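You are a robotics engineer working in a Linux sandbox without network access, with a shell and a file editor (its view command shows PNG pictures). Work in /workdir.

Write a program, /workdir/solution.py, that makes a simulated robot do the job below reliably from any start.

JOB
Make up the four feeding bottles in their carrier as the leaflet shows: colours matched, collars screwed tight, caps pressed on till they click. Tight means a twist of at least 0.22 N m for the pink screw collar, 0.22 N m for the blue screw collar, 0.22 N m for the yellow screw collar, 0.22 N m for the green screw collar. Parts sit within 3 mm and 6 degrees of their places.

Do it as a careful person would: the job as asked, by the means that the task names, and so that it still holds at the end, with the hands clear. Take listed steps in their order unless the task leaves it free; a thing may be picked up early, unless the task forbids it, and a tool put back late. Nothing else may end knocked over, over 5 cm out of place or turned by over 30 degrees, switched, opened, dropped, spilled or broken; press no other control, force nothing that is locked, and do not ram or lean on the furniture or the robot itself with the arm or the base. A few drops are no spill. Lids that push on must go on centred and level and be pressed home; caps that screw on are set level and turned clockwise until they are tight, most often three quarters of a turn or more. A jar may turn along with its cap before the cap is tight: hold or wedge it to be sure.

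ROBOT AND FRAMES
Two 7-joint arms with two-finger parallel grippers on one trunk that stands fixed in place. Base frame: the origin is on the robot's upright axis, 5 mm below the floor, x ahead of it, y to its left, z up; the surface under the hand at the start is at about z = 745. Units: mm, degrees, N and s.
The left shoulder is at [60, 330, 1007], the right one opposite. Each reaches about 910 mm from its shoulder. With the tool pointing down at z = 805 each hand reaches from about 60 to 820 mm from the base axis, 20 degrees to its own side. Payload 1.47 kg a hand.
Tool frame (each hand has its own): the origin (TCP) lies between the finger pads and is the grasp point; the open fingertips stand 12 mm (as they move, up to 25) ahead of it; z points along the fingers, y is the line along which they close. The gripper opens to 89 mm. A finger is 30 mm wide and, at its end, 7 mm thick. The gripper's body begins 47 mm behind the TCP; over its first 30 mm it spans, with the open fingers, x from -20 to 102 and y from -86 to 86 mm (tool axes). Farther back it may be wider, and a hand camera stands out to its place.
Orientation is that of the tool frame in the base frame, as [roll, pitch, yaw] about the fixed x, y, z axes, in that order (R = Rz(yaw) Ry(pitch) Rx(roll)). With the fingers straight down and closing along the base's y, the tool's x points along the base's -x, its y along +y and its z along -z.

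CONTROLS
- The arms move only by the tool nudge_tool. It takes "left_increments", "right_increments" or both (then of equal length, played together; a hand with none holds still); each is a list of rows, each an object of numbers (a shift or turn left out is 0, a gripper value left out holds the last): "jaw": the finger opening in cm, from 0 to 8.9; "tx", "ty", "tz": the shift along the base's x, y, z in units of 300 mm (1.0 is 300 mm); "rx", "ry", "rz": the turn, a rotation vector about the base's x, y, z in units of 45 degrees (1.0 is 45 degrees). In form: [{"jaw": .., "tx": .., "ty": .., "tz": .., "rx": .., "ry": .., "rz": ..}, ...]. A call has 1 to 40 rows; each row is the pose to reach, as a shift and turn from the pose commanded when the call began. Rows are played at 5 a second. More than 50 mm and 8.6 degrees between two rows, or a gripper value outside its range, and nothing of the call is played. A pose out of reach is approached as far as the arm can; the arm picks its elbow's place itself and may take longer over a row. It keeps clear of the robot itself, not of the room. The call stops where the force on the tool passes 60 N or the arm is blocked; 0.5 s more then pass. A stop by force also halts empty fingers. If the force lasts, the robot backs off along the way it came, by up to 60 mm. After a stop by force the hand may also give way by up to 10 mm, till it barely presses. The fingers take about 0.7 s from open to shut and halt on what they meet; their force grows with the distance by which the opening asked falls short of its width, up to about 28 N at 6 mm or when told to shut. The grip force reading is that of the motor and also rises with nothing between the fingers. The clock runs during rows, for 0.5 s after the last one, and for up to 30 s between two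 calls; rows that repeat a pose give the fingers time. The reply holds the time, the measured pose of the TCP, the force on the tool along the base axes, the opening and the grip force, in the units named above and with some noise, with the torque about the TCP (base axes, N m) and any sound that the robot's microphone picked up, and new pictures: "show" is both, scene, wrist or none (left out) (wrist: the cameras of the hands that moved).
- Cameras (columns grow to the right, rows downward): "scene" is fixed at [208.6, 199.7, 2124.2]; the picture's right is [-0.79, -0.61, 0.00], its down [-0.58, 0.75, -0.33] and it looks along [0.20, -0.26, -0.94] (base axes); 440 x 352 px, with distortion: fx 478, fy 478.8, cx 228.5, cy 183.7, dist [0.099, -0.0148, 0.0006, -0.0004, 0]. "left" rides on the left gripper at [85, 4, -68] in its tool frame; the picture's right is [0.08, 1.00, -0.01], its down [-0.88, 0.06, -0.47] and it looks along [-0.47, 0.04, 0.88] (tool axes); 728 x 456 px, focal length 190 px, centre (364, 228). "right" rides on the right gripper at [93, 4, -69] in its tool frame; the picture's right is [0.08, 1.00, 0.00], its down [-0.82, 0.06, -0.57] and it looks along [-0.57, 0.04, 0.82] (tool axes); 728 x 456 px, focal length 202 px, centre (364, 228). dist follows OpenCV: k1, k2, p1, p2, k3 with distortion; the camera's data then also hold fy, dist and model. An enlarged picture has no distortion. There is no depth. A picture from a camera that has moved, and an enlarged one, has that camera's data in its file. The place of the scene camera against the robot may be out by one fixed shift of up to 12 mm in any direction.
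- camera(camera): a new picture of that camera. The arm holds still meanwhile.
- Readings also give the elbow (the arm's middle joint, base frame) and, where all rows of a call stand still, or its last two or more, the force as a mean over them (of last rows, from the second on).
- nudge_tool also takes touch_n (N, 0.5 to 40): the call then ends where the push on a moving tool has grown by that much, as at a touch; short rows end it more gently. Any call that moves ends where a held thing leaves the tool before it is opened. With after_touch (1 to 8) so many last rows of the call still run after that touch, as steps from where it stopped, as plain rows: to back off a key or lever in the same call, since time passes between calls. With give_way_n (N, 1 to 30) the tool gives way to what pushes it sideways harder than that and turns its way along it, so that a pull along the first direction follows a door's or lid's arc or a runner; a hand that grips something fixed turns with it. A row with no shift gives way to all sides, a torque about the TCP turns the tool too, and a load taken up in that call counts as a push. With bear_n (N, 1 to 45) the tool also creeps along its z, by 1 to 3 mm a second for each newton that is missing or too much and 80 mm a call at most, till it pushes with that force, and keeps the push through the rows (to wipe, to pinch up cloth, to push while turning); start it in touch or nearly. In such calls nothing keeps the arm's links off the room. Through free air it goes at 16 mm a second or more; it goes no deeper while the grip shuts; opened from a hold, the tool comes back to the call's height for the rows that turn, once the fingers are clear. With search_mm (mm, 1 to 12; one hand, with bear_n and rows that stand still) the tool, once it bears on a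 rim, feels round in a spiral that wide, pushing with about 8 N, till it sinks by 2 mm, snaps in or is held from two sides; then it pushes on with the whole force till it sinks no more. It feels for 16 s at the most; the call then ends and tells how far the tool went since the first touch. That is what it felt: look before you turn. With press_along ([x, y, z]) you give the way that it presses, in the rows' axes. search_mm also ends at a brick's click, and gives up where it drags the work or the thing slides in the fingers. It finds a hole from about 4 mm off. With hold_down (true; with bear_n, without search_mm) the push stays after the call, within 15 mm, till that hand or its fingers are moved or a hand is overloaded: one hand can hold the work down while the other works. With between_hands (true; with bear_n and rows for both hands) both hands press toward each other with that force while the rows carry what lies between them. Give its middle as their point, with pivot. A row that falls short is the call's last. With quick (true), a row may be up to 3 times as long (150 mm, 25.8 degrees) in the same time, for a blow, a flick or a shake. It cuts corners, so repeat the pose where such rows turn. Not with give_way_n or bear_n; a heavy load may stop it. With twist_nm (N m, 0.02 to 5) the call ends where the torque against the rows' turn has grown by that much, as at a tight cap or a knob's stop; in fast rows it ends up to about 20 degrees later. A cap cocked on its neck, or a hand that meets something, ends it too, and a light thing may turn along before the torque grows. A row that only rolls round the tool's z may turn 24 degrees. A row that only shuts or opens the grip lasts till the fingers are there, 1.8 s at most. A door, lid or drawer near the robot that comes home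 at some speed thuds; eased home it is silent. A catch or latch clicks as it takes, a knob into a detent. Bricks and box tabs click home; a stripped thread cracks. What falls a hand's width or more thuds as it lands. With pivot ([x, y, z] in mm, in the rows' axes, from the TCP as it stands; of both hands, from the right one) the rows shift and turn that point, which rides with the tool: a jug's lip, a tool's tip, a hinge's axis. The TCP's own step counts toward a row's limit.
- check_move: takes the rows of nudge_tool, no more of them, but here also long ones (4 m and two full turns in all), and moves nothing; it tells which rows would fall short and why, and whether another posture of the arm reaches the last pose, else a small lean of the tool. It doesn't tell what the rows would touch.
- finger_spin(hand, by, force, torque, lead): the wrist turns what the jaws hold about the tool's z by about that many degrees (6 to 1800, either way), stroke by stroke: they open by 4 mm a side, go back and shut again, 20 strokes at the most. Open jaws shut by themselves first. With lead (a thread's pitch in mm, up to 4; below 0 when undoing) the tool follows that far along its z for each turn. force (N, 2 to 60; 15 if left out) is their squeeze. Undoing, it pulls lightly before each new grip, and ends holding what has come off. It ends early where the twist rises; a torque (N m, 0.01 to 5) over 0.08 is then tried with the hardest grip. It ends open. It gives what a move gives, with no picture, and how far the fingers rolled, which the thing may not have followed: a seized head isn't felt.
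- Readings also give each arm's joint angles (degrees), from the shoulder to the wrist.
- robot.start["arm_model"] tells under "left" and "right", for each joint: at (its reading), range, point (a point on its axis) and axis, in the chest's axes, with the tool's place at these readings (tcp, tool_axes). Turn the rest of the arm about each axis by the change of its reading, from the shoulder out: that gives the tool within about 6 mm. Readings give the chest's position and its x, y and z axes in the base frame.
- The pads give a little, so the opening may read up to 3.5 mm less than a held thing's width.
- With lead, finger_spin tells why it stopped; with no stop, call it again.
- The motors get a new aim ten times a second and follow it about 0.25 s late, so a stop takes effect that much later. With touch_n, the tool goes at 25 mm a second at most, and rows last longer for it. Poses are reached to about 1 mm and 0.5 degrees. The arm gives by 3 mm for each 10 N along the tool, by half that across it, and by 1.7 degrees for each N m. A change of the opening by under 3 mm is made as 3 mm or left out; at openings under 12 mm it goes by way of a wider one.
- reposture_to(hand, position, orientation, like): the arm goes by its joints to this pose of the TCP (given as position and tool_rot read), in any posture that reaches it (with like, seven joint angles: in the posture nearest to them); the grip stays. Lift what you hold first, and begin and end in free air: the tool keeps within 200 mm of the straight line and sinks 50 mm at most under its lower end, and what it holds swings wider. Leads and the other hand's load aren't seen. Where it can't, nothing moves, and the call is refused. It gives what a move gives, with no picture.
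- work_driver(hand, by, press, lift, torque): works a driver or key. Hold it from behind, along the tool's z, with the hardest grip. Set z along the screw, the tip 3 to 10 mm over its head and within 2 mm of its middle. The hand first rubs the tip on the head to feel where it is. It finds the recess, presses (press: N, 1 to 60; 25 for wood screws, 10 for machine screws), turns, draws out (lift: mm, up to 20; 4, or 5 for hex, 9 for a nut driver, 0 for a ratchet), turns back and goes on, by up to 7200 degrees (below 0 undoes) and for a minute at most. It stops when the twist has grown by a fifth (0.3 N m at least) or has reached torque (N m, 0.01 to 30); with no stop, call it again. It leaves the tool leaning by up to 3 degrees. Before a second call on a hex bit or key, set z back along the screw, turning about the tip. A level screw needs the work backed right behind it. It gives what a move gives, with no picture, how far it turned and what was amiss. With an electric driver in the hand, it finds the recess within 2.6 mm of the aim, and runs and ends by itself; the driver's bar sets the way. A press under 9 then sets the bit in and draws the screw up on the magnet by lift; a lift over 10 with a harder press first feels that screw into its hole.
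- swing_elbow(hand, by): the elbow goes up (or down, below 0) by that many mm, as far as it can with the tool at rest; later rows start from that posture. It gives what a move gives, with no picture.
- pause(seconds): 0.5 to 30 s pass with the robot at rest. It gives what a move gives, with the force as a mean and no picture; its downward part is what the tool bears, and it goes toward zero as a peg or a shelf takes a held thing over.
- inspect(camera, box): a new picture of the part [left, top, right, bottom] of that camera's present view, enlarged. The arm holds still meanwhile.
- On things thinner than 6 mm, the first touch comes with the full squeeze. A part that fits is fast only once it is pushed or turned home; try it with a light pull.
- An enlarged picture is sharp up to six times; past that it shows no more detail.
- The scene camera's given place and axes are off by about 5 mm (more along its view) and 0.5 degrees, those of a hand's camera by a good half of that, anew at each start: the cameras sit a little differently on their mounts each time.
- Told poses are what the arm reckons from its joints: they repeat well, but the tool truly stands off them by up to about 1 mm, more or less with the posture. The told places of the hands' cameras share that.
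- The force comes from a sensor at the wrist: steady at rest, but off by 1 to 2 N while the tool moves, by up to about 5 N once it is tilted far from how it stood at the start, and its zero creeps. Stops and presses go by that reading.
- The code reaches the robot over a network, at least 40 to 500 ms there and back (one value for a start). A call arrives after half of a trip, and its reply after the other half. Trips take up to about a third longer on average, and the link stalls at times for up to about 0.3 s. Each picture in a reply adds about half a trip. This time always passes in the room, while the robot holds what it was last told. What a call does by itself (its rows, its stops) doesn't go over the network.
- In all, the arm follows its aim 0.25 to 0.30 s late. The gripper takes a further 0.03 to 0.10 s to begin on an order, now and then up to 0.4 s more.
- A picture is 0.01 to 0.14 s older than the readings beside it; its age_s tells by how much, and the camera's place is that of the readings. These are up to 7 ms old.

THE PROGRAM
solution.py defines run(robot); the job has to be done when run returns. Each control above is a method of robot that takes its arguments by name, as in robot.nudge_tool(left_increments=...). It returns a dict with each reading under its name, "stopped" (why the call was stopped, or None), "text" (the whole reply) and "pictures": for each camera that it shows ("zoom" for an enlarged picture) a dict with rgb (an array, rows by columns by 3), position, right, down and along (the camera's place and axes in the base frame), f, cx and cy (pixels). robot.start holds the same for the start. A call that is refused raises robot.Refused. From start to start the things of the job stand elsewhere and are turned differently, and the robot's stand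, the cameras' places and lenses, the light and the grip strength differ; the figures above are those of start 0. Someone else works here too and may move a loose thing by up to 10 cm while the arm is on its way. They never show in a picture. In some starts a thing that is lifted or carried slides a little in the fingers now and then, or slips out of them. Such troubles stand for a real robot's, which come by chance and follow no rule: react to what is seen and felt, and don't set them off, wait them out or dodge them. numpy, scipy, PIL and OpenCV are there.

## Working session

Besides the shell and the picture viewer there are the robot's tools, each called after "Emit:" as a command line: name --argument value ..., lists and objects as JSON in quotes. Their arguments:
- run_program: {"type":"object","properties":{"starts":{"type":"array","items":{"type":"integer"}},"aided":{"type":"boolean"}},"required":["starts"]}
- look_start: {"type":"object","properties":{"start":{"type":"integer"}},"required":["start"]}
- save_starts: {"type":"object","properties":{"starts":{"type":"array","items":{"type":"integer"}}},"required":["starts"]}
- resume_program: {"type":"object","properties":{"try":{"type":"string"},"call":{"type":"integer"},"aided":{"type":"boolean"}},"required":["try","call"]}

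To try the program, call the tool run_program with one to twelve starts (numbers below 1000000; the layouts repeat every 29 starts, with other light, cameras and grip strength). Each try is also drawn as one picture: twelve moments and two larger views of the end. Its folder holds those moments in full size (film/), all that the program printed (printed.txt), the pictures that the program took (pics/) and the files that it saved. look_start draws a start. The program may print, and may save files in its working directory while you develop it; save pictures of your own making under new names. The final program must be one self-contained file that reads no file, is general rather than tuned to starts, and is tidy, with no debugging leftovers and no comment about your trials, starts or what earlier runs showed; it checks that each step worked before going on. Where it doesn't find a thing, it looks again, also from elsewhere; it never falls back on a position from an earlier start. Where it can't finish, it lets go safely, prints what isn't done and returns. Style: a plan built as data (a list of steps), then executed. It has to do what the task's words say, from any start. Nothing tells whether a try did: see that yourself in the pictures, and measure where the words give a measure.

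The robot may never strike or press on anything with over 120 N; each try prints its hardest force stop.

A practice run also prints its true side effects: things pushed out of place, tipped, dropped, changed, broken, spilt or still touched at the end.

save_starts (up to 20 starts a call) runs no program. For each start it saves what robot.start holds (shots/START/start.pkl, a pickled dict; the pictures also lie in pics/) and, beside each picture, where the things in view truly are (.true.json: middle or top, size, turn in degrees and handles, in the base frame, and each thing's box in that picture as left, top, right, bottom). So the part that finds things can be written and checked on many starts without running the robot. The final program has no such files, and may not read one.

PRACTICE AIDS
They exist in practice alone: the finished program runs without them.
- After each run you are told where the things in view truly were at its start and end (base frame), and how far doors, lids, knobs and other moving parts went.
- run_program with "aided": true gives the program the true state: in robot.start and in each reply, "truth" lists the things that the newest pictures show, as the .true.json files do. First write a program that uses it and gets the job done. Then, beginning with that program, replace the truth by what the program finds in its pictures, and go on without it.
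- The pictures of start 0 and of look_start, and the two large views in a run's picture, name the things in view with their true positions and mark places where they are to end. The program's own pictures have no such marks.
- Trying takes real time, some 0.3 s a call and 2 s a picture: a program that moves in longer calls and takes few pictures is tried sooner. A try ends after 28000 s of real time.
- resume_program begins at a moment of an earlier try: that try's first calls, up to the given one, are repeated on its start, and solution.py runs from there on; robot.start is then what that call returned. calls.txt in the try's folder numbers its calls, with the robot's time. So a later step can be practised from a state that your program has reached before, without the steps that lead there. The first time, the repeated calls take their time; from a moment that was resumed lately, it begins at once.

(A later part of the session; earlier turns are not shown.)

```bash
cd /workdir && cat dev/src/f_hand.py
```

```text
# ---------------------------------------------------------------- gripping and moving

# Bands that the fingers may take: (z that the fingertips reach, z of the band's other end, radius, cost).
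BANDS = {BOTTLE: ((64, 85, 26.4, 0), (26, 4, 27.35, 1)),
         TUBE: ((64.8, 73.5, 10.9, 0), (57, 70, 21.1, 0.3), (48, 72, 21.1, 1.2), (68, 56, 21.1, 1.5),
                (22, 52, 3.9, 0.8), (9, 39, 3.9, 0.8), (-4, 28, 3.9, 1), (44, 20, 3.9, 0.5), (24, 4, 3.9, 0.8)),
         TEAT: ((5, 16, 15.8, 0), (8, -3, 21, 1)),
         COLLAR: ((3.5, 16, 27.3, 0), (13, 0, 27.3, 1)),
         CAP: ((4.5, 17, 26.75, 0), (14, 0, 26.75, 1)),
         RING: ((8, 25, 32.4, 0),)}
ENDS = {TUBE: (56, 75.8, 4.3), COLLAR: (0, 23.1, 5), CAP: (0, 41, 0)}    # faces to pinch, and the radius reached
SUNK = {BOTTLE: 26, TUBE: 62}       # how much of a seated part is inside the one below it
HOLDING_BANDS = ((56, 85, 26.4, 0), (44, 85, 26.4, 0))
DROP = 16                           # the most that a part may be left to sink onto its seat
SQUEEZE = {TEAT: 4.5, CAP: 3.5}     # how far the jaws may close on parts that a hard grip would put out of round
TILTS = (0, 12, -12, 22, -22, 32, -32, 45, -45, 58, -58, 70, -70, 82, -82)
SPINS = np.arange(0, 360, 10)
RUN_UP = 45                         # from how far a hand goes along its fingers to a part that has fallen over
SPARE = 11                          # how much wider than a part the jaws open


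@dataclass(eq=False)
class Grip:
    part: Part              # in the tool frame
    width: float
    cost: float = 0.0
    proud: float = 0.0      # how far above its seat the part has to be let go

    def pose(self, part, y):
        """The tool pose that has this grip on a part, with the tool axis that crosses the part nearest to y."""
        across = X if abs(self.part.axis[1]) > 0.7 else Y
        R = frame(np.broadcast_to(part.axis, np.shape(y)), y) @ frame(self.part.axis, across).T
        return part.foot - R @ self.part.foot, R


def grips(part, bands=None, tilts=TILTS):
    """Grips on a part; a tilted finger reaches just as deep with its corner as a straight one."""
    found = []
    for (tip, end, radius, cost), tilt in product(bands or BANDS[part.kind], tilts):
        side, slope, width = np.copysign(1, tilt), np.tan(np.radians(abs(tilt))) + 1e-9, 2 * radius * part.size
        axis = np.sign(end - tip) * leaning(180 - tilt, 0)
        proud = max(SUNK.get(part.kind, 0) - tip, 0) * part.size if end > tip else np.inf
        deep = np.clip(0.17 * abs(end - tip) * (1 / slope - slope), -11, 15)
        shallow = [abs(end - tip) / 2 / slope - depth for depth in (8, 4.5) if not bands and abs(tilt) > 50]
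        for inset in [deep] + [inset for inset in shallow if inset > deep + 2.5]:
            reached = [-15 * side, 0, fingertip(width)] + inset * side * leaning(90 - tilt, 0)
            found.append(Grip(replace(part, foot=reached - axis * tip * part.size, axis=axis), width,
                              cost + abs(tilt) / 60 + (inset - deep) / 12, proud))
    return found


def end_grips(part):
    """Grips that close along a part's axis; they only serve to get it out of an awkward place."""
    if part.kind not in ENDS:
        return []
    low, high, radius = np.multiply(ENDS[part.kind], part.size)
    return [Grip(replace(part, foot=np.array([x, -side * (low + high) / 2, fingertip(high - low) + radius]), axis=side * Y),
                 high - low, 3 + abs(x) / 16, np.inf) for side, x in product((1, -1), (0, 8, -8))]


def pokes(part, z):
    """Grips that set the nearly shut fingertips on a part's axis at the height z."""
    return grips(part, ((z, z + 0.01, 7, 0),), TILTS[:7])


@dataclass(eq=False)
class Stance:
    """A hand's pose and posture for one grip."""
    hand: "Hand"
    grip: Grip
    p: np.ndarray
    R: np.ndarray
    q: np.ndarray
    spin: int
    cost: float

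    @cached_property
    def body(self):
        return self.hand.balls(self.p[None], self.R[None], self.q[None], self.grip.width + SPARE)[0]

    def balls(self, back=0, margin=0):
        """The hand and arm as balls, drawn back along the fingers, with a margin round all but the fingers."""
        return self.body - [*self.R[:, 2] * back, 0] + (self.body[:, 3:] > 8) * [0, 0, 0, margin]


class Hand:
    """One arm with its gripper and camera."""

    def __init__(self, robot, side):
        self.robot, self.side, self.sign = robot, side, 1 if side == "left" else -1
        self.chain, self.lens, self.held, self.clicks = Chain(robot.start, side), Lens(), None, 0
        self.note(robot.start)
        self.aim = self.p, self.R
        self.picture = robot.start["pictures"][side]
        self.camera = (self.picture["position"] - self.p) @ self.R
        self.camera_axes = self.R.T @ np.array([self.picture[k] for k in ("right", "down", "along")]).T

    def note(self, reply):
        self.p, rpy, q, self.force, self.torque, self.opening, self.squeeze = (
            np.array(reply[f"{self.side}_{name}"], float)
            for name in ("position", "tool_rot", "joint angles", "force", "torque", "opening", "grip_force"))
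        self.R, self.q = Rot.from_euler("xyz", rpy, degrees=True).as_matrix(), np.radians(q)
        self.reply = reply
        self.clicks += any(line.startswith("heard") and ("snap" in line or "click" in line) for line in reply["text"].splitlines())
        told(self, reply)  #dev

    @property
    def load(self):
        return self.held.part.carried(self.p, self.R)

    def balls(self, p, R, q=None, opening=None):
        """The gripper as balls at rows of poses, and the arm too where its posture is given."""
        opening = self.opening if opening is None else opening
        balls = carried(np.vstack([finger_balls(opening), palm_balls(opening, self.camera)]), p, R)
        return balls if q is None else np.concatenate([balls, arm_balls(self.chain, q)], 1)

    def hang(self, R):
        """How far the fingertips, or what they hold, reach below the TCP."""
        return max(25, -self.held.part.carried(0, R).cloud()[:, 2].min() if self.held else 0)

    def body(self):
        return self.balls(self.p[None], self.R[None], self.q[None])[0]

    def play(self, poses, jaw=None, loaded=False, **stops):
        """Run through poses, one a row; tells whether the last was reached without a stop."""
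        while poses:
            p, R = self.aim
            turns = Rot.from_matrix([pose[1] @ R.T for pose in poses[:40]]).as_rotvec(degrees=True)
            count = max(1, np.append(length(turns) > 110, True).argmax())
            rows = [dict(zip(("tx", "ty", "tz", "rx", "ry", "rz"), map(float, [*(pose[0] - p) / 300, *spin / 45])))
                    for pose, spin in zip(poses[:count], turns)]
            if jaw is not None:
                rows[0]["jaw"] = float(np.clip(jaw / 10, 0, 8.9))
            reply = self.robot.nudge_tool(**{f"{self.side}_increments": rows}, **stops)
            self.note(reply)
            (p, R), poses, jaw = poses[count - 1], poses[count:], None
            slip = Rot.from_matrix(self.R @ R.T).as_rotvec()
            if reply["stopped"] or self.fell_short() or (not loaded and (length(self.p - p) > 4 or length(slip) > 0.04)):
                log("   short", self.side, p, self.p, np.degrees(length(slip)))  #dev
                self.aim = self.p, self.R
                return False
            trust = 0 if loaded else 0.25
            self.aim = p + trust * (self.p - p), Rot.from_rotvec(trust * slip).as_matrix() @ R
        return True

    def go(self, p, R=None, pace=35, **options):
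        return self.play(paced([self.aim, (p, self.aim[1] if R is None else R)], pace), **options)

    def feel(self, p, R, way=Z, gently=10, touch=4.0):
        """Go to a pose against the given way, slowly at the last, until a touch; returns what is left to go."""
        slow = (p + way * np.clip((self.aim[0] - p) @ way, 0, gently), R)
        self.play(paced([self.aim, slow], 15) + paced([slow, (p, R)], 2.5), touch_n=touch)
        return (self.p - p) @ way

    def set_jaw(self, opening, **options):
        self.play([self.aim], jaw=opening, **options)

    def shut_on(self, grip, **options):
        """Shut the fingers, giving a soft part time to settle; open them again if what they feel is not the part."""
        squeeze = SQUEEZE.get(grip.part.kind)
        self.set_jaw(grip.width - squeeze if squeeze else 0, **options)
        if squeeze:
            self.note(self.robot.pause(seconds=3.5))
        log("grasp", grip.part.kind.name, "width %.1f opening %.1f force %.1f" % (grip.width, self.opening, self.squeeze)) if not options else 0  #dev
        wider = self.opening - grip.width
        if not (wider < 2 and self.squeeze > 0.5 if squeeze else abs(wider) < 4.5 and self.squeeze > 8):
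            self.set_jaw(max(grip.width, self.opening) + SPARE)
            raise Trouble(f"the fingers missed the {grip.part.kind.name}")

    def let_go(self):
        self.set_jaw(self.held.width + SPARE + 1)
        self.held = None

    def back_off(self):
        """Let go of something that stands, and draw back a little so that it cannot cling to a finger."""
        self.set_jaw(self.opening + SPARE + 2)
        self.go(self.aim[0] - self.R[:, 2] * 12, pace=4)

    def check_load(self, doubt=False):
        """At any sign that a held part is gone, shut the fingers right up to learn whether it is."""
        signs = doubt or self.opening < 3.5 or any(word in self.reply["text"] for word in ("left the tool", "thud"))
        if self.held and signs:
            self.set_jaw(0)
            if self.opening < 3.5:
                name, self.held = self.held.part.kind.name, None
                raise Trouble(f"the {name} slipped out of the {self.side} hand")

    def come_to_rest(self):
        for _ in range(6):
            before = self.p
            self.note(self.robot.pause(seconds=0.5))
            if length(self.p - before) < 0.35:
                return
            log("   unsteady", self.side, self.p - before)  #dev

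    def obstructed(self):
        """Whether the last move ended against something."""
        return length(self.force) > 9 or any(word in self.reply["text"] for word in ("something outside", "passed its limit"))

    def fell_short(self):
        return "out of reach" in self.reply["text"]

    def raise_elbow(self):
        """The arm picks its elbow's place itself and may let it sag on the way; swing it up again."""
        upright, strain = self.chain.solve(self.p[None], self.R[None])
        sag = np.subtract(*self.chain.forward(np.vstack([upright, self.q]))[2][:, 3, 2])
        if sag > 20 and strain[0] < np.inf:
            log("   sag", self.side, sag, np.degrees(self.q), np.degrees(upright[0]))  #dev
            self.note(self.robot.swing_elbow(hand=self.side, by=float(sag)))
            log("   swung", np.degrees(self.q), self.p - self.aim[0])  #dev

    def reposture(self, p, R, q):
        log("   reposture", self.side, p, np.degrees(self.q), np.degrees(q))  #dev
        self.note(self.robot.reposture_to(hand=self.side, position=p.tolist(), like=np.degrees(q).tolist(),
                                          orientation=Rot.from_matrix(R).as_euler("xyz", degrees=True).tolist()))
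        self.aim = self.p, self.R

    def look(self, points, margin, blinds):
        """An enlarged picture that takes in the points with a margin round them; blinds are balls in the way."""
        local = ((np.atleast_2d(points) - self.p) @ self.R - self.camera) @ self.camera_axes
        blinds = blinds[length(blinds[:, :3] - self.p - self.R @ self.camera) - blinds[:, 3] < length(local).mean() + 10]
        scale = self.picture["f"] / np.maximum(local[:, 2:], 30)
        pixels = local[:, :2] * scale + (self.picture["cx"], self.picture["cy"])
        size = np.array(self.picture["rgb"].shape[1::-1])
        low = np.clip((pixels - margin * scale).min(0), 0, size - 40)
        return self.zoom([*low, *np.clip((pixels + margin * scale).max(0), low + 40, size)], blinds)

    def load_view(self, view):
        """A view of the held part that allows for its being squeezed oval."""
        ratio = np.clip((self.opening + 0.3) / self.held.width, 0.75, 1) if self.held.part.kind in SQUEEZE else 1
        return view.unsqueezed(self.load.middle, self.R, ratio)

    def zoom(self, box, blinds):
        reply = self.robot.inspect(camera=self.side, box=[int(edge) for edge in box])
        return View(reply["pictures"]["zoom"], self.lens, blinds)


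def paced(poses, pace, degrees=7.0):
    """Rows along a path of poses, no more than pace mm and so many degrees apart."""
    points, turns = np.array([pose[0] for pose in poses]), Rot.from_matrix([pose[1] for pose in poses])
    rows = np.maximum(length(np.diff(points, axis=0)) / pace, np.degrees((turns[1:] * turns[:-1].inv()).magnitude()) / degrees)
    clock = np.r_[0, np.cumsum(rows + 1e-6)]
    ticks = np.linspace(0, clock[-1], int(np.ceil(clock[-1])) + 1)[1:]
    return list(zip(np.array([np.interp(ticks, clock, c) for c in points.T]).T, Slerp(clock, turns)(ticks).as_matrix()))


def outward(hand, point, tilt):
    """Tool axes that point down, tilted away from the hand's shoulder, with the camera on the far side."""
    away = point - hand.chain.points[0]
    return turn(Z, np.degrees(np.arctan2(away[1], away[0]))) @ turn(Y, -tilt) @ np.diag([1.0, -1, -1])


def gaps(tree, balls):
    """Least gap between each row of balls and a cloud of points."""
    return (np.minimum(tree.query(balls[..., :3], distance_upper_bound=balls[..., 3].max() + 25)[0], 99) - balls[..., 3]).min(1)


class Arms:
    """Both hands, moved clear of the scene and of each other."""

    def __init__(self, robot):
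        self.hands = [Hand(robot, side) for side in ("left", "right")]
        self.scene = None

    def other(self, hand):
        return self.hands[hand is self.hands[0]]

    def home(self, hand):
        p = hand.chain.points[0] + [300, 210 * hand.sign, 20]
        R = outward(hand, p, 10)
        return p, R, hand.chain.solve(p[None], R[None])[0][0]

    def park(self, hand):
        p, R, q = self.home(hand)
        if length(hand.p - p) > 20:
            self.travel(hand, p, R, q)

    def look(self, hand, points, margin):
        hand.come_to_rest()
        return hand.look(points, margin, np.vstack([h.body() for h in self.hands]))

    def stances(self, hand, part, choices, own=(), aloft=False):
        """Every clear and reachable way for a hand to have one of the grips on a part, best first."""
        level = unit(np.cross(Z, part.axis)) if 5 < part.tilt < 175 else Y
        around, stack = self.scene.obstacles([part, *own]), cKDTree(np.vstack([p.cloud() for p in (part, *own)]))
        itself, found = cKDTree(part.cloud()), []
        for grip in choices:
            p, R = grip.pose(part, turn(part.axis, SPINS) @ level)
            wide = grip.width + SPARE
            fingers = carried(np.vstack([finger_balls(grip.width), finger_balls(wide)]), p, R)
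            palm = palm_balls(wide, hand.camera)
            palm = carried(np.vstack([palm, palm - [0, 0, RUN_UP, 0]]) if part.fallen and not aloft else palm, p, R)
            above = np.minimum(*((b[..., 2] - b[..., 3] - self.scene.floor(b)).min(1) - spare
                                 for b, spare in ((fingers, 1.5), (palm, 4))))
            fits = np.flatnonzero((above > 0) & (R[:, 2, 2] < 0.05))
            if len(fits) and gaps(itself, fingers[:1])[0] > -1.5:
                room = np.minimum(gaps(around, fingers[fits]), gaps(around, palm[fits]) - 2)
                room = np.minimum(room, 4 * gaps(stack, palm[fits]) - 4)
                found += [Stance(hand, grip, p[i], R[i], None, SPINS[i], 3 * np.exp(-gap / 3) + R[i, 2, 1] ** 2 * (not aloft))
                          for i, gap in zip(fits, room) if gap > 1]
        if not found:
            return []
        p, R = np.array([s.p for s in found]), np.array([s.R for s in found])
        q, strain = hand.chain.solve(p, R)
        if not aloft:
            lifted, high = (hand.chain.solve(np.c_[p[:, :2], z], R, q, 20)[1]
                            for z in (p[:, 2] + 90, np.maximum(p[:, 2], self.scene.table + 235)))
            strain = np.maximum(strain, lifted) + 2 * np.isinf(high)
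            idle = self.other(hand)
            parked = idle.balls(*(a[None] for a in self.home(idle)))[0]
            strain[gap_between(bulky(hand.balls(p, R, q)), bulky(parked)) < 50] = np.inf
        arm = arm_balls(hand.chain, q)
        strain[np.minimum(gaps(around, arm), (arm[..., 2] - arm[..., 3]).min(1) - self.scene.table) < 20] = np.inf
        found = [replace(s, q=q[i], cost=s.cost + 0.6 * strain[i]) for i, s in enumerate(found) if strain[i] < np.inf]
        return sorted(found, key=lambda s: s.cost + s.grip.cost)

    def room(self, hand, p, R, around):
        """Clearance of a hand and its load at rows of poses."""
        balls = hand.balls(p, R, opening=hand.opening if hand.held else 70)
        if hand.held:
            points = hand.held.part.cloud()[::23]
            balls = np.concatenate([balls, carried(np.c_[points, np.full(len(points), 6.0)], p, R)], 1)
        return np.minimum(gaps(around, balls), gap_between(balls, self.other(hand).body()))

    def travel(self, hand, p, R, q=None, jaw=None):
        """Go straight up, across at a clear height with the wrist turning as its joints allow, and down."""
        q = hand.chain.solve(p[None], R[None])[0][0] if q is None else q
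        around, routes = self.scene and self.scene.obstacles(), []
        ends = np.array([hand.aim[0], p])
        lowest = ends[:, 2].max()
        if around:
            far = length((p - hand.p)[:2]) > 130
            lowest = self.scene.table + 135 * self.scene.size + hand.hang(hand.R) if far else ends[:, 2].min()
        for level in lowest + np.arange(0, 220, 15):
            ends[:, 2] = np.maximum(ends[:, 2], level)
            line, turns = hand.chain.swing(ends, np.array([hand.aim[1], R]), [hand.q, q])
            line[:, 2] = np.maximum(line[:, 2], np.linspace(*line[[0, -1], 2], len(line)))
            routes.append((self.room(hand, line, turns, around).min() if around else np.inf, line, turns))
            if routes[-1][0] > 12:
                break
        room, line, turns = max(routes, key=lambda route: route[0])
        if room < 3:
            raise Trouble(f"the {hand.side} hand has no clear way")
        rise, cross = paced([hand.aim, (line[0], turns[0])], 35), paced(list(zip(line, turns)), 42)
        sink = paced([cross[-1], (p, R)], 35)
        arrived = hand.play(rise + cross + sink + sink[-1:], jaw=jaw)
        hand.check_load()
        if not arrived and hand.obstructed():
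            raise Trouble(f"the {hand.side} hand was held up on its way")
        hand.raise_elbow()
        if not arrived:
            if hand.p[2] > line[0, 2] - 15:
                hand.reposture(line[-1] + Z * 30, R, q)
            if length((hand.p - p)[:2]) > 25 or not hand.go(p, R):
                raise Trouble(f"the {hand.side} hand did not reach its goal")
            hand.check_load()

    def hover(self, stance, target, jaw=None, slant=0, elsewhere=False):
        """Travel to a clear spot near a stance from which the camera sees a target past the fingers.

        Where there is a choice, it also sees what the target stands on, at some slant from the vertical.
        """
        hand, R = stance.hand, stance.R
        back = -unit((R[:, 0] + R[:, 2] * (R[2, 0] > 0)) * [1, 1, 0])
        offsets = grid(np.arange(30, 260, 10), np.arange(-60, 181, 15), np.arange(-90, 91, 30))
        spots = stance.p + offsets @ [Z, back, np.cross(Z, back)]
        eyes, base = spots + R @ hand.camera, np.minimum(target, [np.inf, np.inf, self.scene.table + 45])
        flaws = [angle(base - eyes, R @ hand.camera_axes[:, 2]) - 42, slant - angle(eyes - target, Z),
                 (60 - length(spots - hand.p)) * elsewhere]
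        spots = spots[np.argsort(np.abs(offsets) @ [1, 1, 2.5] + 8 * np.maximum(flaws, 0).sum(0))]
        sight = (target - spots) @ R - hand.camera
        blinds = np.vstack([finger_balls(jaw or hand.opening), palm_balls(jaw or hand.opening, hand.camera)[:-2]])
        rays = blinds[:, :3] - hand.camera
        beside = angle(sight[:, None], rays) - np.degrees(blinds[:, 3] / length(rays))
        good = (beside.min(1) > 7) & (angle(sight, Z * 22 - hand.camera) > 19) & (angle(sight, hand.camera_axes[:, 2]) < 40)
        near = [part for part in self.scene.loose + self.scene.stacked() if length((part.foot - target)[:2]) < 170]
        top = max([target[2]] + [part.cloud()[:, 2].max() for part in near])
        spots, around = spots[good & (spots[:, 2] > top + 14 + hand.hang(R))], self.scene.obstacles()
        for some in (spots[first:first + 200] for first in range(0, len(spots), 200)):
            turns = np.broadcast_to(R, (len(some), 3, 3))
            strain = hand.chain.solve(some, turns, [stance.q] * len(some), 20)[1]
            for spot in some[(self.room(hand, some, turns, around) > 12) & (strain < np.inf)][:1]:
                return self.travel(hand, spot, R, stance.q, jaw)
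        raise Trouble("there is no clear spot to look from")

    def lower(self, hand, p, R, way=Z, **options):
        """From a hover, go over a pose and feel down to it, lastly against a way; returns what is left to go."""
        entry = p + way * RUN_UP
        path = [hand.aim, (np.r_[entry[:2], hand.aim[0][2]], R)] + [(entry, R)] * bool(way[2] < 0.999)
        if not hand.play(paced(path, 20)):
            hand.check_load()
            raise Trouble(f"the {hand.side} hand did not get over its goal")
        left = hand.feel(p, R, way, **options)
        hand.check_load()
        return left

    def lift(self, hand, rise):
        start = hand.aim[0], hand.aim[1]
        clear, top = (start[0] + Z * min(rise, 36), start[1]), (start[0] + Z * rise, start[1])
        hand.play(paced([start, clear], 12) + paced([clear, top], 30))
        hand.check_load()
```

```bash
cd /workdir && cat dev/hooks.py dev/load.py dev/stress.py dev/ed.py dev/sum.sh dev/build.py; ls runs | tail -20; nproc
```

```text
import pickle as _pk, time as _time, os as _os
np.set_printoptions(precision=1,suppress=True,linewidth=250)
_S=dict(t=0,n=0,k=0,f=None,m=0)
def log(*a):
    if _S['f'] is None: _S['f']=open('log.txt','a') if not _os.path.exists('dev') else __import__('sys').stdout
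    print('%6.1f'%_S['t'],*[('%.2f'%x if isinstance(x,(float,np.floating)) else x) for x in a],file=_S['f'],flush=True)
def told(hand,reply):
    _S['t']=reply['time_s']
    extra=[x for x in reply['text'].split('\n') if not x.startswith(('left_','right_','chest','time_s','truth','arm_model'))]
    extra=[x[:170] for x in extra if 'force on the tool changed' not in x and 'joints allow' not in x and 'stops so far' not in x and 'torque grew' not in x]
    if extra and _S['t']>0: log('   told',hand.side,extra)
def keep(views,part):
    if _os.path.exists('dev'): return
    v=views[-1]; im=np.uint8(v.rgb*(0.6+0.4*v.open[...,None]))[...,::-1].copy()
    t=Trace(v,part,[],0.6)
    for u,w in zip(t.pixels+0.5+0.5j,t.peaks.max(1) if len(t.peaks) else []): cv2.circle(im,(int(u.real),int(u.imag)),1,(0,0,255) if w>0.3 else (255,0,0),-1)
    cv2.imwrite('k%04d_%s.jpg'%(_S['t'],part.kind.name),im,[1,70])
def mark(job,step,tries):
    log('STEP',_S['m'],step.title,tries,'cpu %.0f'%_time.process_time())
    if job.scene:
        sc=job.scene; P=lambda p:(p.kind.name,p.foot,p.axis,p.size,p.colour)
        _pk.dump(dict(carrier=(sc.carrier.centre,sc.carrier.yaw,sc.size),trays=sc.trays,leaflet=sc.leaflet,pockets=sc.pockets,loose=[P(p) for p in sc.loose],stacks={c:[P(p) for p in s] for c,s in sc.stacks.items()},lens=[(h.lens.error,h.lens.gain) for h in job.hands],tight=job.fast[COLLAR]),open('s%02d.pkl'%_S['m'],'wb'))
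    _S['m']+=1
import glob,pickle,json,time,sys
exec(''.join(open(f).read() for f in sorted(glob.glob('/workdir/dev/src/*.py'))))
exec(open('/workdir/dev/hooks.py').read())
np.set_printoptions(precision=2,suppress=True,linewidth=200)
KS=(0,1,5,7,8,14,16,17,18,19,23,28)
def truth(k):
    S={}
    for c in ('scene','left','right'):
        for t in json.load(open(f'/workdir/shots/{k}/pics/000_{c}.true.json'))['things']: S[tuple(t['centre'][:2])]=t
    return list(S.values())
def data(k):
    D=pickle.load(open(f'/workdir/runs/012_start{k}/data.pkl','rb')); L={h:Lens() for h in('left','right')}
    for d in D:
        if 'pic' in d:
            b=np.vstack([finger_balls(d['opening']),palm_balls(d['opening'],np.array([90,4,-68.]))])
            d['view']=View(d['pic'],L[d['hand']],carried(b,d['p'][None],d['R'][None])[0])
    return D,L
def draw(v,parts,cover=(),k=1):
    im=np.uint8(v.rgb*(0.6+0.4*v.open[...,None]))[...,::-1].copy()
    if k>1: im=cv2.resize(im,None,fx=k,fy=k,interpolation=cv2.INTER_CUBIC)
    for p in parts:
        t=Trace(v,p,[*cover,*[q for q in parts if q is not p]],0.6)
        for u,w in zip((t.pixels+0.5+0.5j)*k,t.peaks.max(1)):
            cv2.circle(im,(int(u.real),int(u.imag)),0 if k==1 else 1,(0,0,255) if w>0.3 else (255,0,0),-1)
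    return im
def mont(ims,n,name='a',w=1600):
    ims=list(ims)
    while len(ims)%n: ims.append(ims[0]*0)
    M=np.vstack([np.hstack(ims[i:i+n]) for i in range(0,len(ims),n)])
    if M.shape[1]>w: M=cv2.resize(M,None,fx=w/M.shape[1],fy=w/M.shape[1],interpolation=cv2.INTER_AREA)
    cv2.imwrite(f'/workdir/pics/{name}.png',M)
class Rims:
    def __init__(s): s.d={}
    def add(s,v,p,cover=(),win=1.3):
        t=Trace(v,p,cover,win); 
        if not len(t.peaks): return
        ac=(np.arange(t.peaks.shape[1])-t.peaks.shape[1]//2)*t.STEP
        d=ac[t.peaks.argmax(1)]/p.size; w=t.peaks.max(1); l=t.local.copy()
        t.local=l+0.1*unit(l*[1,1,0]); a=t.offsets(p)*10/p.size; t.local=l+0.1*Z; b=t.offsets(p)*10/p.size
        V=np.array(p.kind.profile+p.kind.clear,float); rz=np.c_[length(l[:,:2]),l[:,2]]
        for i in range(len(l)):
            j=length(V-rz[i]).argmin()
            key=('rim',*V[j]) if length(V[j]-rz[i])<0.01 else ('flank',round(rz[i,0]/3)*3,round(rz[i,1]/6)*6)
            s.d.setdefault((p.kind.name,)+key,[]).append((a[i],b[i],d[i],w[i]))
    def show(s):
        for k in sorted(s.d,key=lambda k:(k[0],k[3],k[2])):
            A=np.array(s.d[k]); g=A[A[:,3]>0.6]
            if len(A)<25: continue
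            if len(g)<5: print(k[0],k[1],float(k[2]),float(k[3]),len(A),'unseen'); continue
            x=np.zeros(2)
            for _ in range(10):
                w=1/(1+((g[:,2]-g[:,:2]@x)/0.3)**2); x=np.linalg.solve(g[:,:2].T*w@g[:,:2]+0.01*w.sum()*np.eye(2),g[:,:2].T*w@g[:,2])
            print(k[0],k[1],float(k[2]),float(k[3]),'n',len(A),'seen %.2f'%(len(g)/len(A)),'dr,dz',x,'mad %.2f'%np.median(abs(g[:,2]-g[:,:2]@x)))
def calibrated(k,touch=True):
    D,L=data(k); S=[d['view'] for d in D if d['kind']=='survey']; K=truth(k)[0]
    c0=Carrier(np.array([*K['centre'][:2],K['foot_top_z'][0]+3]),K['yaw']+1,K['size'][0]/180*0.99); C={}
    for h in L:
        z=[d['z'] for d in D if d['kind']=='touch' and d['hand']==h][0]+0.3
        C[h]=calibrate(L[h],[d['view'] for d in D if d['kind']=='carrier' and d['hand']==h],c0,z if touch else None)
    return D,L,C,K
def scene_of(k):
    D,L,C,K=calibrated(k); c=C['left']; S=[d['view'] for d in D if d['kind']=='survey']
    for h in L:
        v=[d['view'] for d in D if d['kind']=='carrier' and d['hand']==h][1]
        w=np.median(v.read(v.rgb,v.pixels(c.centre+Z*10+circle(15,3)*15)),0); L[h].gain=w.mean()/w
    sc=Scene(c); sc.find_fixtures(S); sc.name_pockets(S)
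    return D,S,sc
class FakeRobot:
    class Refused(Exception): pass
    def __init__(s,k): s.start=pickle.load(open(f'/workdir/shots/{k%29}/start.pkl','rb'))
KINDS={k.name:k for k in (BOTTLE,TUBE,TEAT,COLLAR,CAP,RING)}
def job_from(path,k):
    d=pickle.load(open(path,'rb')); j=Job(FakeRobot(k)); sc=j.scene=Scene(Carrier(*d['carrier'])); P=lambda t:Part(KINDS[t[0]],*t[1:])
    sc.trays,sc.leaflet,sc.pockets=d['trays'],d['leaflet'],d['pockets']; sc.loose=[P(t) for t in d['loose']]; sc.stacks={c:[P(t) for t in s] for c,s in d['stacks'].items()}
    for h,(e,g) in zip(j.hands,d['lens']): h.lens.error,h.lens.gain=e,g
    j.fast[COLLAR]=list(d['tight']); j.unfolded=j.oriented=True
    return j
def view_of(run,call,lens):
    f=f'/workdir/runs/{run}/pics/{call:03d}_zoom'; d=json.load(open(f+'.json')); d['rgb']=cv2.imread(f+'.png')[...,::-1]
    return View(d,lens)
def call_at(run,t):
    T=[float(l.split()[1]) for l in open(f'/workdir/runs/{run}/calls.txt') if 'inspect' in l]
    N=sorted(int(f.split('/')[-1].split('_')[0]) for f in glob.glob(f'/workdir/runs/{run}/pics/*_zoom.png'))
    return N[np.abs(np.array(T)-t-0.1).argmin()]

_pick=Job.pick; _dropped=set()
def _stress(self,part,stance):
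    _pick(self,part,stance)
    k=part.kind
    g=np.random.default_rng(int(abs(part.foot[0])*10))
    if k not in _dropped and not part.fallen and k is not TUBE and (g.random()<0.4 or len(self.lacking(k))==1):
        _dropped.add(k); h=stance.hand
        ax=h.R[:,1]*g.choice([1,-1]) if g.random()<0.5 else leaning(90,g.uniform(0,360))
        if (turn(ax,35)@h.R@h.camera)[2]<(h.R@h.camera)[2]-25: ax=-ax
        h.go(h.aim[0]-Z*(10 if k is BOTTLE else 0),turn(ax,18 if k is BOTTLE else 42)@h.aim[1])
        log('DROP',k.name); h.set_jaw(85); h.note(h.robot.pause(seconds=1)); h.go(h.aim[0]+Z*60); h.check_load(doubt=True)
Job.pick=_stress
def sub(f,a,b,n=1):
    f=f if '/' in f else [x for x in __import__('glob').glob('/workdir/dev/src/*.py') if x.split('/')[-1].startswith(f)][0]
    s=open(f).read(); assert s.count(a)>=1,('missing',f,a); assert n==0 or s.count(a)==n,('many',f,a); open(f,'w').write(s.replace(a,b))
def between(f,a,b,new):
    f=f if '/' in f else [x for x in __import__('glob').glob('/workdir/dev/src/*.py') if x.split('/')[-1].startswith(f)][0]
    s=open(f).read(); assert s.count(a)==1,(f,a,s.count(a)); i=s.index(a); j=s.index(b,i) if b else len(s); open(f,'w').write(s[:i]+new+s[j:])
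for d in runs/$1_*; do echo "== $d  sags $(grep -c ' sag ' $d/log.txt) handovers $(grep -c handover $d/log.txt) again $(grep -c 'again \[' $d/log.txt) snaps $(grep -c 'snap' $d/log.txt) twists $(grep screwed $d/log.txt | awk '{printf "%s ",$5}')"; grep "TROUBLE\|told\|slide" $d/log.txt | grep -v "\['heard: snap'\]" | grep -v "elbow\|changed its posture" | cut -c1-${2:-210}; done
import glob,sys
src=''.join(open(f).read() for f in sorted(glob.glob('/workdir/dev/src/*.py')))
if 'final' in sys.argv: src=''.join(l for l in src.splitlines(True) if not l.rstrip().endswith('#dev'))
else:
    src+=open('/workdir/dev/hooks.py').read()
    for f in sys.argv[1:]: src+=open(f).read()
compile(src,'solution.py','exec')
open('/workdir/solution.py','w').write(src); print(len(src.splitlines()),'lines')
024_start48
025_start44
026_start44
027_start45
027_start49
027_start50
027_start51
027_start53
027_start54
027_start55
027_start56
028_start50
029_start29
029_start31
029_start33
029_start35
029_start37
029_start40
029_start42
029_start47
2
```

```bash
cd /workdir && grep -n "DROP collar" runs/029_start47/log.txt; awk '$1>1100' runs/029_start47/log.txt | grep -v "snug\|stroke\|unsteady" | sed -n '/DROP collar/,$p' | cut -c1-200 | head -120
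```

```text
296:1290.5 DROP collar
1290.5 DROP collar
1297.3 TROUBLE screw on the collars the collar slipped out of the left hand
1309.0    sag left 25.12 [-81.1 -38.9  36.1 136.5  26.4  68.3 -22.9] [-35.1 -30.1  -0.  137.8   0.1  62.2  -0.2]
1310.7    swung [-57.7 -31.9  18.5 137.5  12.2  63.5 -10.6] [ 0.1  0.1 -0.2]
1333.4    sag left 46.06 [-25.1 -40.8  52.2 141.7  29.7  45.2   8.3] [ 30.5 -24.1   2.4 142.5 -18.4  41.9  44.4]
1335.2    swung [  6.4 -26.8  24.8 143.1  -2.3  40.   32.4] [ 0.1  0.4 -0.5]
1349.6 carrier again (array([439.4, 108.6, 736.5]), np.float64(17.68767616152181), np.float64(0.538188027142649)) (array([437.9, 148.8, 736.2]), np.float64(-24.502507929004544), np.float64(0.152226872
1371.9 shows collar pink [386.9 135.2 843.3] tilt 0.2 match 0.17 colour 0.02
1371.9 shows collar blue [468.  161.5 844. ] tilt 0.1 match 0.20 colour 0.00
1371.9 shows cap None [495.7  79.8 853.6] tilt 0.1 match 0.15 colour 0.02
1371.9 shows collar yellow [416.5  47.6 840.4] tilt 5.2 match 0.29 colour 0.70
1371.9 stock cap None [ 440.5 -261.3  759.3] tilt 0 match 0.69
1371.9 stock cap None [396.7 476.  759.3] tilt 0 match 0.68
1371.9 stock cap None [ 458.7 -156.   760.1] tilt 0 match 0.65
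1371.9 stock collar pink [ 331.1 -178.7  752.2] tilt 0 match 0.57
1371.9 stock cap None [392.4 324.2 759.3] tilt 0 match 0.57
1371.9 stock collar blue [ 377.6 -154.8  750.9] tilt 0 match 0.53
1371.9 stock collar yellow [288.  438.8 752.3] tilt 176 match 0.44
1371.9 missing []
1371.9 STEP 21 screw on the collars 1 cpu 248
1371.9 choice 5.05 [288.1 438.  763.2] 176.02 left 168.00 51.55 150 0.26 yellow
1399.5 shows collar yellow [287.5 439.4 758.4] tilt 179.5 match 0.37 colour 0.99
1407.3 grasp collar width 51.6 opening 51.7 force 27.1
1409.5 handover [ 470.1   23.6 1026.2] [-0.2 -1.  -0. ] [ 470.   -13.9 1026.2] [-0.  1. -0.] [  6.3  13.1   1.6 122.6  85.5  91.1 -55.6] [ 10.2   6.3   0.7 132.8  98.2  82.8  30.4]
1424.1 load [ 2.1 -0.2  1.5] lean 2.7 0.45 0.49
1424.1 shows collar yellow [ 472.2    9.7 1026.1] tilt 90.6 match 0.45 colour 0.99
1426.3 shows collar yellow [ 467.6    3.7 1024.1] tilt 88.5 match 0.46 colour 0.95
1433.8 grasp collar width 51.6 opening 51.7 force 27.7
1450.0 load [ 0.2 -0.2  0.5] lean 0.4 0.37 0.42
1450.0 shows collar yellow [383.1  43.8 913.7] tilt 0.5 match 0.37 colour 0.97
1452.2 carrier [439.2 106.9 736.2] 15.5 0.34
1452.2 shows teat latex [412.9  54.3 851.4] tilt 0.0 match 0.70 colour 0.97
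1458.2    short right [412.2  54.2 868.8] [412.3  54.3 885.7] 0.07
1458.2 placed collar left 16.2 [ 0.1  0.1 16.2] [-1.   0.3  1. ]
1464.8 load [-0.4  0.1  0.3] lean 0.6 0.36 0.40
1464.8 shows collar yellow [402.6  25.7 913.4] tilt 0.6 match 0.36 colour 0.82
1467.0 carrier [440.4 109.  736.2] 18.2 0.58
1467.0 shows teat latex [412.8  54.3 851.4] tilt 0.0 match 0.72 colour 0.97
1473.3    short right [412.5  54.2 869. ] [412.7  54.3 885.6] 0.19
1473.3 placed collar left 15.9 [ 0.2  0.1 15.9] [-1.3  0.   0.6]
1479.4 load [-0.1 -0.   0.1] lean 0.4 0.39 0.42
1479.4 shows collar yellow [386.9  39.3 913.5] tilt 0.5 match 0.39 colour 0.97
1481.6 carrier [440.5 109.  736.2] 18.1 0.35
1481.6 shows teat latex [412.9  54.1 851.4] tilt 0.0 match 0.71 colour 0.97
1487.6    short right [412.9  54.3 869.1] [413.2  54.4 885.5] 0.23
1487.6 placed collar left 15.7 [ 0.3  0.1 15.7] [-0.8 -0.5  0.7]
1492.8 load [-0.1 -0.1  0.7] lean 1.9 0.40 0.43
1492.8 shows collar yellow [387.3  39.  913.4] tilt 1.8 match 0.40 colour 0.97
1495.0 carrier [440.4 109.3 736.2] 18.1 0.35
1495.0 shows teat latex [412.9  54.3 851.4] tilt 0.0 match 0.71 colour 0.97
1501.1    short right [413.5  54.7 869.8] [413.2  54.7 885.8] 0.11
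1501.1 placed collar left 15.3 [-0.3 -0.  15.3] [-0.9  0.1  0.7]
1502.9 TROUBLE screw on the collars the collar does not go onto its seat
1512.1    short right [495.6 -89.7 763.7] [495.9 -89.4 772.7] 0.25
1525.9    sag left 69.70 [-13.  -57.3  45.2 151.3  33.9  54.2   8.7] [ 35.7 -39.6   4.2 152.8 -17.3  48.2  48.9]
1527.8    swung [ 22.5 -41.1  15.9 153.1  -5.6  46.5  39.7] [-0.2  0.1 -0.1]
1546.5    sag right 48.90 [ -6.4 -52.1  40.7 151.8  25.2  51.   15.7] [ 35.8 -39.1   4.2 152.4 -17.6  48.8  49.2]
1548.3    swung [ 25.2 -40.3  13.6 152.8  -8.4  47.2  42. ] [-0.3 -0.1 -0.3]
1562.5 carrier again (array([439.9, 107.7, 736.7]), np.float64(17.648452862471242), np.float64(0.5400806926220014)) (array([440. , 107. , 736.5]), np.float64(17.665364883264584), np.float64(0.47906406
1583.3 shows collar pink [386.8 134.8 844.2] tilt 0.3 match 0.18 colour 0.03
1583.3 shows collar blue [468.  161.3 843.5] tilt 0.1 match 0.22 colour 0.00
1583.3 shows cap None [496.6  79.4 845.2] tilt 9.5 match 0.25 colour 0.00
1583.3 shows collar yellow [412.5  55.1 843.7] tilt 0.3 match 0.23 colour 0.35
1583.3 stock cap None [ 440.6 -261.   759.5] tilt 0 match 0.69
1583.3 stock cap None [ 458.4 -155.3  759.5] tilt 0 match 0.69
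1583.3 stock collar pink [ 330.7 -179.4  751.3] tilt 0 match 0.63
1583.3 stock cap None [396.8 475.2 759.5] tilt 0 match 0.63
1583.3 stock cap None [392.5 323.8 759.7] tilt 0 match 0.60
1583.3 stock collar yellow [495.8 -89.9 750.9] tilt 0 match 0.53
1583.3 stock collar blue [ 379.2 -155.3  752. ] tilt 0 match 0.51
1583.3 missing []
1583.3 STEP 22 screw on the collars 2 cpu 275
1583.3 choice 0.44 [ 379.2 -155.3  741.1] 0.00 left 0.00 51.55 200 0.21 blue
1602.9 shows collar blue [ 375.7 -156.   748. ] tilt 16.6 match 0.69 colour 0.93
1611.1 grasp collar width 51.6 opening 52.0 force 27.5
1618.5 load [ 0.2 -0.5 -0.2] lean 1.4 0.66 0.66
1618.5 shows collar blue [433.7 190.9 903.9] tilt 1.6 match 0.66 colour 0.85
1620.7 carrier [440.7 108.3 736.2] 17.9 0.70
1620.7 shows teat latex [468.7 162.2 851.4] tilt 0.0 match 0.70 colour 0.96
1627.9    short left [468.1 162.2 868.5] [468.1 161.9 871.8] 0.36
1627.9 placed collar left 2.6 [ 0.  -0.3  2.6] [0.1 0.4 0.4]
1634.5 top collar blue [0.5 0.8 2. ] tilt 0.3
1634.5 shows collar blue [469.2 163.1 845.8] tilt 0.3 match 0.69 colour 0.95
1634.5 STEP 23 screw on the collars 0 cpu 277
1634.5 twist blue 2.67 left [-0.5 -0.9 -0.2] [472.9 169.5 805.8] [ -12.8   48.4    7.6   99.9   49.7   96.2 -151.7] turner tilt 22.00 12
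1657.6 shows collar blue [468.3 162.9 845.4] tilt 0.1 match 0.68 colour 0.92
1750.6    short right [469.5 162.8 867.5] [469.7 163.3 867.4] 16.61
1769.3    short right [469.5 162.9 866.3] [467.8 164.3 867.3] 101.23
1790.1 top collar blue [-0.6  0.3 -0. ] tilt 0.2
1790.1 shows collar blue [468.1 162.5 839.1] tilt 0.2 match 0.68 colour 0.90
1790.1 screwed blue twist 0.60
1798.4 STEP 24 screw on the collars 0 cpu 279
1798.4 choice 0.13 [495.8 -89.9 740. ] 0.00 right 0.00 51.55 200 0.08 yellow
1814.0 shows collar yellow [495.9 -89.4 739.9] tilt 0.2 match 0.43 colour 0.90
1826.0 grasp collar width 51.6 opening 0.0 force 22.7
1827.8 TROUBLE screw on the collars the fingers missed the collar
1856.3    sag left 26.90 [-11.1 -43.6  35.1 150.8  21.4  44.2   8.3] [ 24.2 -35.6   2.9 151.2 -13.7  42.7  35.1]
1857.9    swung [  8.8 -37.3  17.2 151.6   0.3  41.5  24.4] [ 0.1 -0.4 -0.3]
1872.2 carrier again (array([439.8, 107.9, 736.5]), np.float64(17.51516792770698), np.float64(0.5627197728741664)) (array([439.8, 107.9, 736.5]), np.float64(17.570459838825425), np.float64(0.546088396
1892.7 shows collar pink [386.5 134.8 843.7] tilt 0.3 match 0.18 colour 0.03
1892.7 shows cap None [470.  162.9 841.6] tilt 1.0 match 0.44 colour 0.00
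1892.7 shows cap None [494.4  78.5 844.8] tilt 5.5 match 0.29 colour 0.00
1892.7 shows collar yellow [415.   47.4 838.9] tilt 0.6 match 0.31 colour 0.66
1892.7 stock cap None [396.7 475.7 759.3] tilt 0 match 0.71
1892.7 stock cap None [ 440.5 -261.2  759.5] tilt 0 match 0.70
1892.7 stock collar pink [ 331.  -179.4  751.6] tilt 0 match 0.63
1892.7 stock cap None [ 458.7 -155.9  760.5] tilt 0 match 0.61
1892.7 stock cap None [392.4 324.  759.3] tilt 0 match 0.56
1892.7 stock collar yellow [ 457.9 -103.5  751.2] tilt 0 match 0.52
1892.7 missing []
1892.7 STEP 25 screw on the collars 1 cpu 295
1892.7 choice 0.17 [ 457.9 -103.5  740.3] 0.00 left 0.00 51.55 100 0.08 yellow
1908.2 shows collar yellow [ 458.4 -104.8  739.8] tilt 0.3 match 0.46 colour 0.94
1921.1 grasp collar width 51.6 opening 51.1 force 27.9
1927.9 load [-2.4 -0.1 -3.7] lean 4.7 0.31 0.37
1927.9 shows collar yellow [388.9  94.  907.4] tilt 4.9 match 0.37 colour 0.97
1930.1 carrier [441.2 108.3 736.2] 17.9 0.68
1930.1 shows teat latex [413.4  53.5 851.4] tilt 0.0 match 0.71 colour 0.97
1936.4    short left [414.9  50.8 864.8] [415.3  50.9 880. ] 0.42
1936.4 placed collar left 14.5 [ 0.4  0.1 14.5] [-0.2  0.3  0.1]
```

```bash
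cd /workdir && awk '$1>330 && $1<620' runs/029_start37/log.txt | grep -v "snug\|stroke\|unsteady\|stock t\|stock c" | cut -c1-200 | head -60
```

```text
 342.7 shows bottle pink [651.8 203.1 740.4] tilt 0.1 match 0.59 colour 0.26
 349.6 grasp bottle width 54.5 opening 54.0 force 27.8
 355.7 load [ 0.4  0.  -0.2] lean 0.1 0.62 0.62
 355.7 shows bottle pink [571.6 -57.3 875.8] tilt 0.4 match 0.62 colour 0.34
 357.0 carrier [609.6  -1.3 735.8] 10.8 0.65
 357.0 shows ring pink [571.8 -56.9 746. ] tilt 0.0 match 0.64 colour 0.49
 364.8 placed bottle left 0.8 [0.1 0.3 0.8] [-0.2 -0.1  1.7]
 370.1 top bottle pink [-0.2  0.5  0.7] tilt 0.1
 370.1 shows bottle pink [571.6 -56.3 746.7] tilt 0.1 match 0.59 colour 0.19
 370.1 STEP 6 stand the bottles in their pockets 0 cpu 181
 370.1 choice 0.07 [702.5 402.3 740.3] 0.00 left 0.00 54.49 190 0.05 blue
 375.8 shows bottle blue [703.1 402.  740.2] tilt 0.1 match 0.59 colour 0.40
 382.4 grasp bottle width 54.5 opening 54.0 force 27.5
 390.1 load [ 0.1  0.1 -0.7] lean 0.2 0.65 0.65
 390.1 shows bottle blue [553.7  36.3 875.9] tilt 0.4 match 0.65 colour 0.55
 391.4 carrier [609.2  -1.3 735.7] 10.8 0.54
 391.4 shows ring blue [553.6  36.4 746. ] tilt 0.0 match 0.76 colour 0.83
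 399.4    short left [553.7  36.6 832.4] [553.8  36.5 834.1] 0.17
 399.4 placed bottle left 1.0 [ 0.1 -0.1  1. ] [ 0.5 -0.3  0.4]
 404.7 top bottle blue [-0.  -0.1  0.4] tilt 0.1
 404.7 shows bottle blue [553.6  36.4 746.5] tilt 0.1 match 0.62 colour 0.25
 404.7 STEP 7 stand the bottles in their pockets 0 cpu 184
 404.7 TROUBLE stand the bottles in their pockets no bottle was found that a hand can take
 414.6    sag left 66.02 [ -6.5 -54.3  46.3 149.4  28.8  53.8  19.2] [ 43.2 -36.6   4.4 150.2 -20.   50.7  57.8]
 416.1    swung [ 30.2 -38.1  15.8 150.7  -9.9  48.7  49.8] [-0.3  0.1  0.3]
 440.9 carrier again (array([608.3,  -1.3, 735.4]), np.float64(11.187524026839853), np.float64(0.5420990685081993)) (array([608.4,  -1.3, 735.4]), np.float64(11.240540040023463), np.float64(0.54592444
 461.4 shows tube teal [571.4 -56.  794.1] tilt 0.5 match 0.28 colour 0.02
 461.4 shows tube teal [553.1  37.1 794.7] tilt 0.2 match 0.31 colour 0.00
 461.4 shows tube teal [664.5 -39.1 795. ] tilt 0.0 match 0.31 colour 0.00
 461.4 missing [('bottle', 'green', 1)]
 461.4 STEP 8 stand the bottles in their pockets 1 cpu 234
 461.4 TROUBLE stand the bottles in their pockets no bottle was found that a hand can take
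 523.9 carrier again (array([608.5,  -1.4, 735.5]), np.float64(11.051259253152745), np.float64(0.6662954955509636)) (array([608.5,  -1.5, 735.5]), np.float64(11.078590011110462), np.float64(0.65756492
 544.9 shows tube teal [571.2 -55.8 794.2] tilt 0.5 match 0.27 colour 0.02
 544.9 shows tube teal [553.2  37.8 795.2] tilt 0.1 match 0.30 colour 0.00
 544.9 shows tube teal [664.5 -39.  794.3] tilt 0.2 match 0.33 colour 0.00
 544.9 missing [('bottle', 'green', 1)]
 544.9 STEP 9 stand the bottles in their pockets 2 cpu 286
 544.9 TROUBLE stand the bottles in their pockets no bottle was found that a hand can take
 597.0    sag left 51.56 [ -7.3 -52.9  41.3 151.9  27.   51.1  14.2] [ 35.6 -39.3   4.2 152.6 -17.2  48.2  48.8]
 598.4    swung [ 23.9 -40.7  14.6 153.1  -6.9  46.5  40.7] [ 0.2 -0.1 -0.2]
 608.9 carrier again (array([608.5,  -1.4, 735.4]), np.float64(11.230794900549213), np.float64(0.6176507848391201)) (array([608.6,  -1.3, 735.4]), np.float64(11.26158854509457), np.float64(0.607165925
```

```bash
cd /workdir && grep -n "DROP bottle\|bottle green\|missing" runs/029_start37/log.txt | head -20; awk '$1>1930' runs/029_start47/log.txt | grep -v "snug\|stroke\|unsteady" | cut -c1-200 | head -50; ls runs/029_start37/pics | head -5;  ls runs/029_start37/pics | wc -l
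```

```text
11:  93.5 stock bottle green [ 634.6 -169.6  799.6] tilt 0 match 0.36
13:  93.5 missing []
37: 159.2 stock bottle green [ 636.  -169.6  796.6] tilt 0 match 0.37
40: 159.2 missing []
57: 233.5 shows bottle green [ 636.7 -169.8  740.1] tilt 0.2 match 0.70 colour 0.24
59: 243.2 DROP bottle
81: 303.2 missing [('bottle', 'green', 1)]
130: 461.4 missing [('bottle', 'green', 1)]
153: 544.9 missing [('bottle', 'green', 1)]
178: 630.4 stock bottle green [ 647.3 -171.6  796.7] tilt 0 match 0.26
179: 630.4 missing []
182: 665.4 shows bottle green [ 657.7 -171.1  744.8] tilt 10.4 match 0.70 colour 0.23
186: 679.3 shows bottle green [645.9  54.6 876.3] tilt 0.1 match 0.65 colour 0.36
190: 693.8 top bottle green [-0.1  0.1  0.2] tilt 0.3
191: 693.8 shows bottle green [646.2  54.1 746.2] tilt 0.3 match 0.76 colour 0.11
200: 721.9 shows bottle green [646.   53.3 746. ] tilt 0.0 match 0.63 colour 0.34
295:1041.2 missing []
391:1412.3 missing []
528:2042.2 missing []
1930.1 carrier [441.2 108.3 736.2] 17.9 0.68
1930.1 shows teat latex [413.4  53.5 851.4] tilt 0.0 match 0.71 colour 0.97
1936.4    short left [414.9  50.8 864.8] [415.3  50.9 880. ] 0.42
1936.4 placed collar left 14.5 [ 0.4  0.1 14.5] [-0.2  0.3  0.1]
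1943.0 load [-0.1 -0.2  0.2] lean 0.8 0.41 0.41
1943.0 shows collar yellow [383.6  59.1 923.9] tilt 0.4 match 0.41 colour 0.99
1945.2 carrier [441.1 108.1 736.2] 17.8 0.64
1945.2 shows teat latex [413.4  53.6 851.4] tilt 0.0 match 0.45 colour 0.97
1951.8    short left [416.7  52.8 865. ] [416.9  52.6 880.2] 0.31
1951.8 placed collar left 14.5 [ 0.2 -0.2 14.5] [0.3 0.4 0.2]
1957.9 load [-0.1 -0.2  0. ] lean 0.1 0.39 0.38
1957.9 shows collar yellow [390.5  73.3 923.8] tilt 0.1 match 0.39 colour 0.99
1960.1 carrier [441.5 108.2 736.2] 17.9 0.68
1960.1 shows teat latex [414.2  53.3 851.4] tilt 0.0 match 0.61 colour 0.97
1966.7    short left [416.5  50.7 865. ] [416.6  50.9 880. ] 0.34
1966.7 placed collar left 14.3 [ 0.1  0.2 14.3] [-0.2  0.4  0.1]
1972.6 load [-0.2 -0.  -0. ] lean 0.1 0.38 0.38
1972.6 shows collar yellow [403.2  81.4 923.8] tilt 0.5 match 0.38 colour 0.97
1974.8 carrier [441.1 108.2 736.2] 17.9 0.69
1974.8 shows teat latex [413.8  52.9 851.4] tilt 0.0 match 0.66 colour 0.97
1981.5    short left [414.6  49.4 864.9] [414.4  49.  879.8] 0.22
1981.5 placed collar left 14.2 [-0.2 -0.4 14.2] [-0.1  0.5  0. ]
1983.4 TROUBLE screw on the collars the collar does not go onto its seat
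1983.4 TROUBLE screw on the collars there is no room to set the collar down
1983.4 TROUBLE screw on the collars there is no room to set the collar down
1983.4 TROUBLE screw on the collars there is no room to set the collar down
1983.4 TROUBLE screw on the collars there is no room to set the collar down
000_left.json
000_left.png
000_right.json
000_right.png
000_scene.json
374
```

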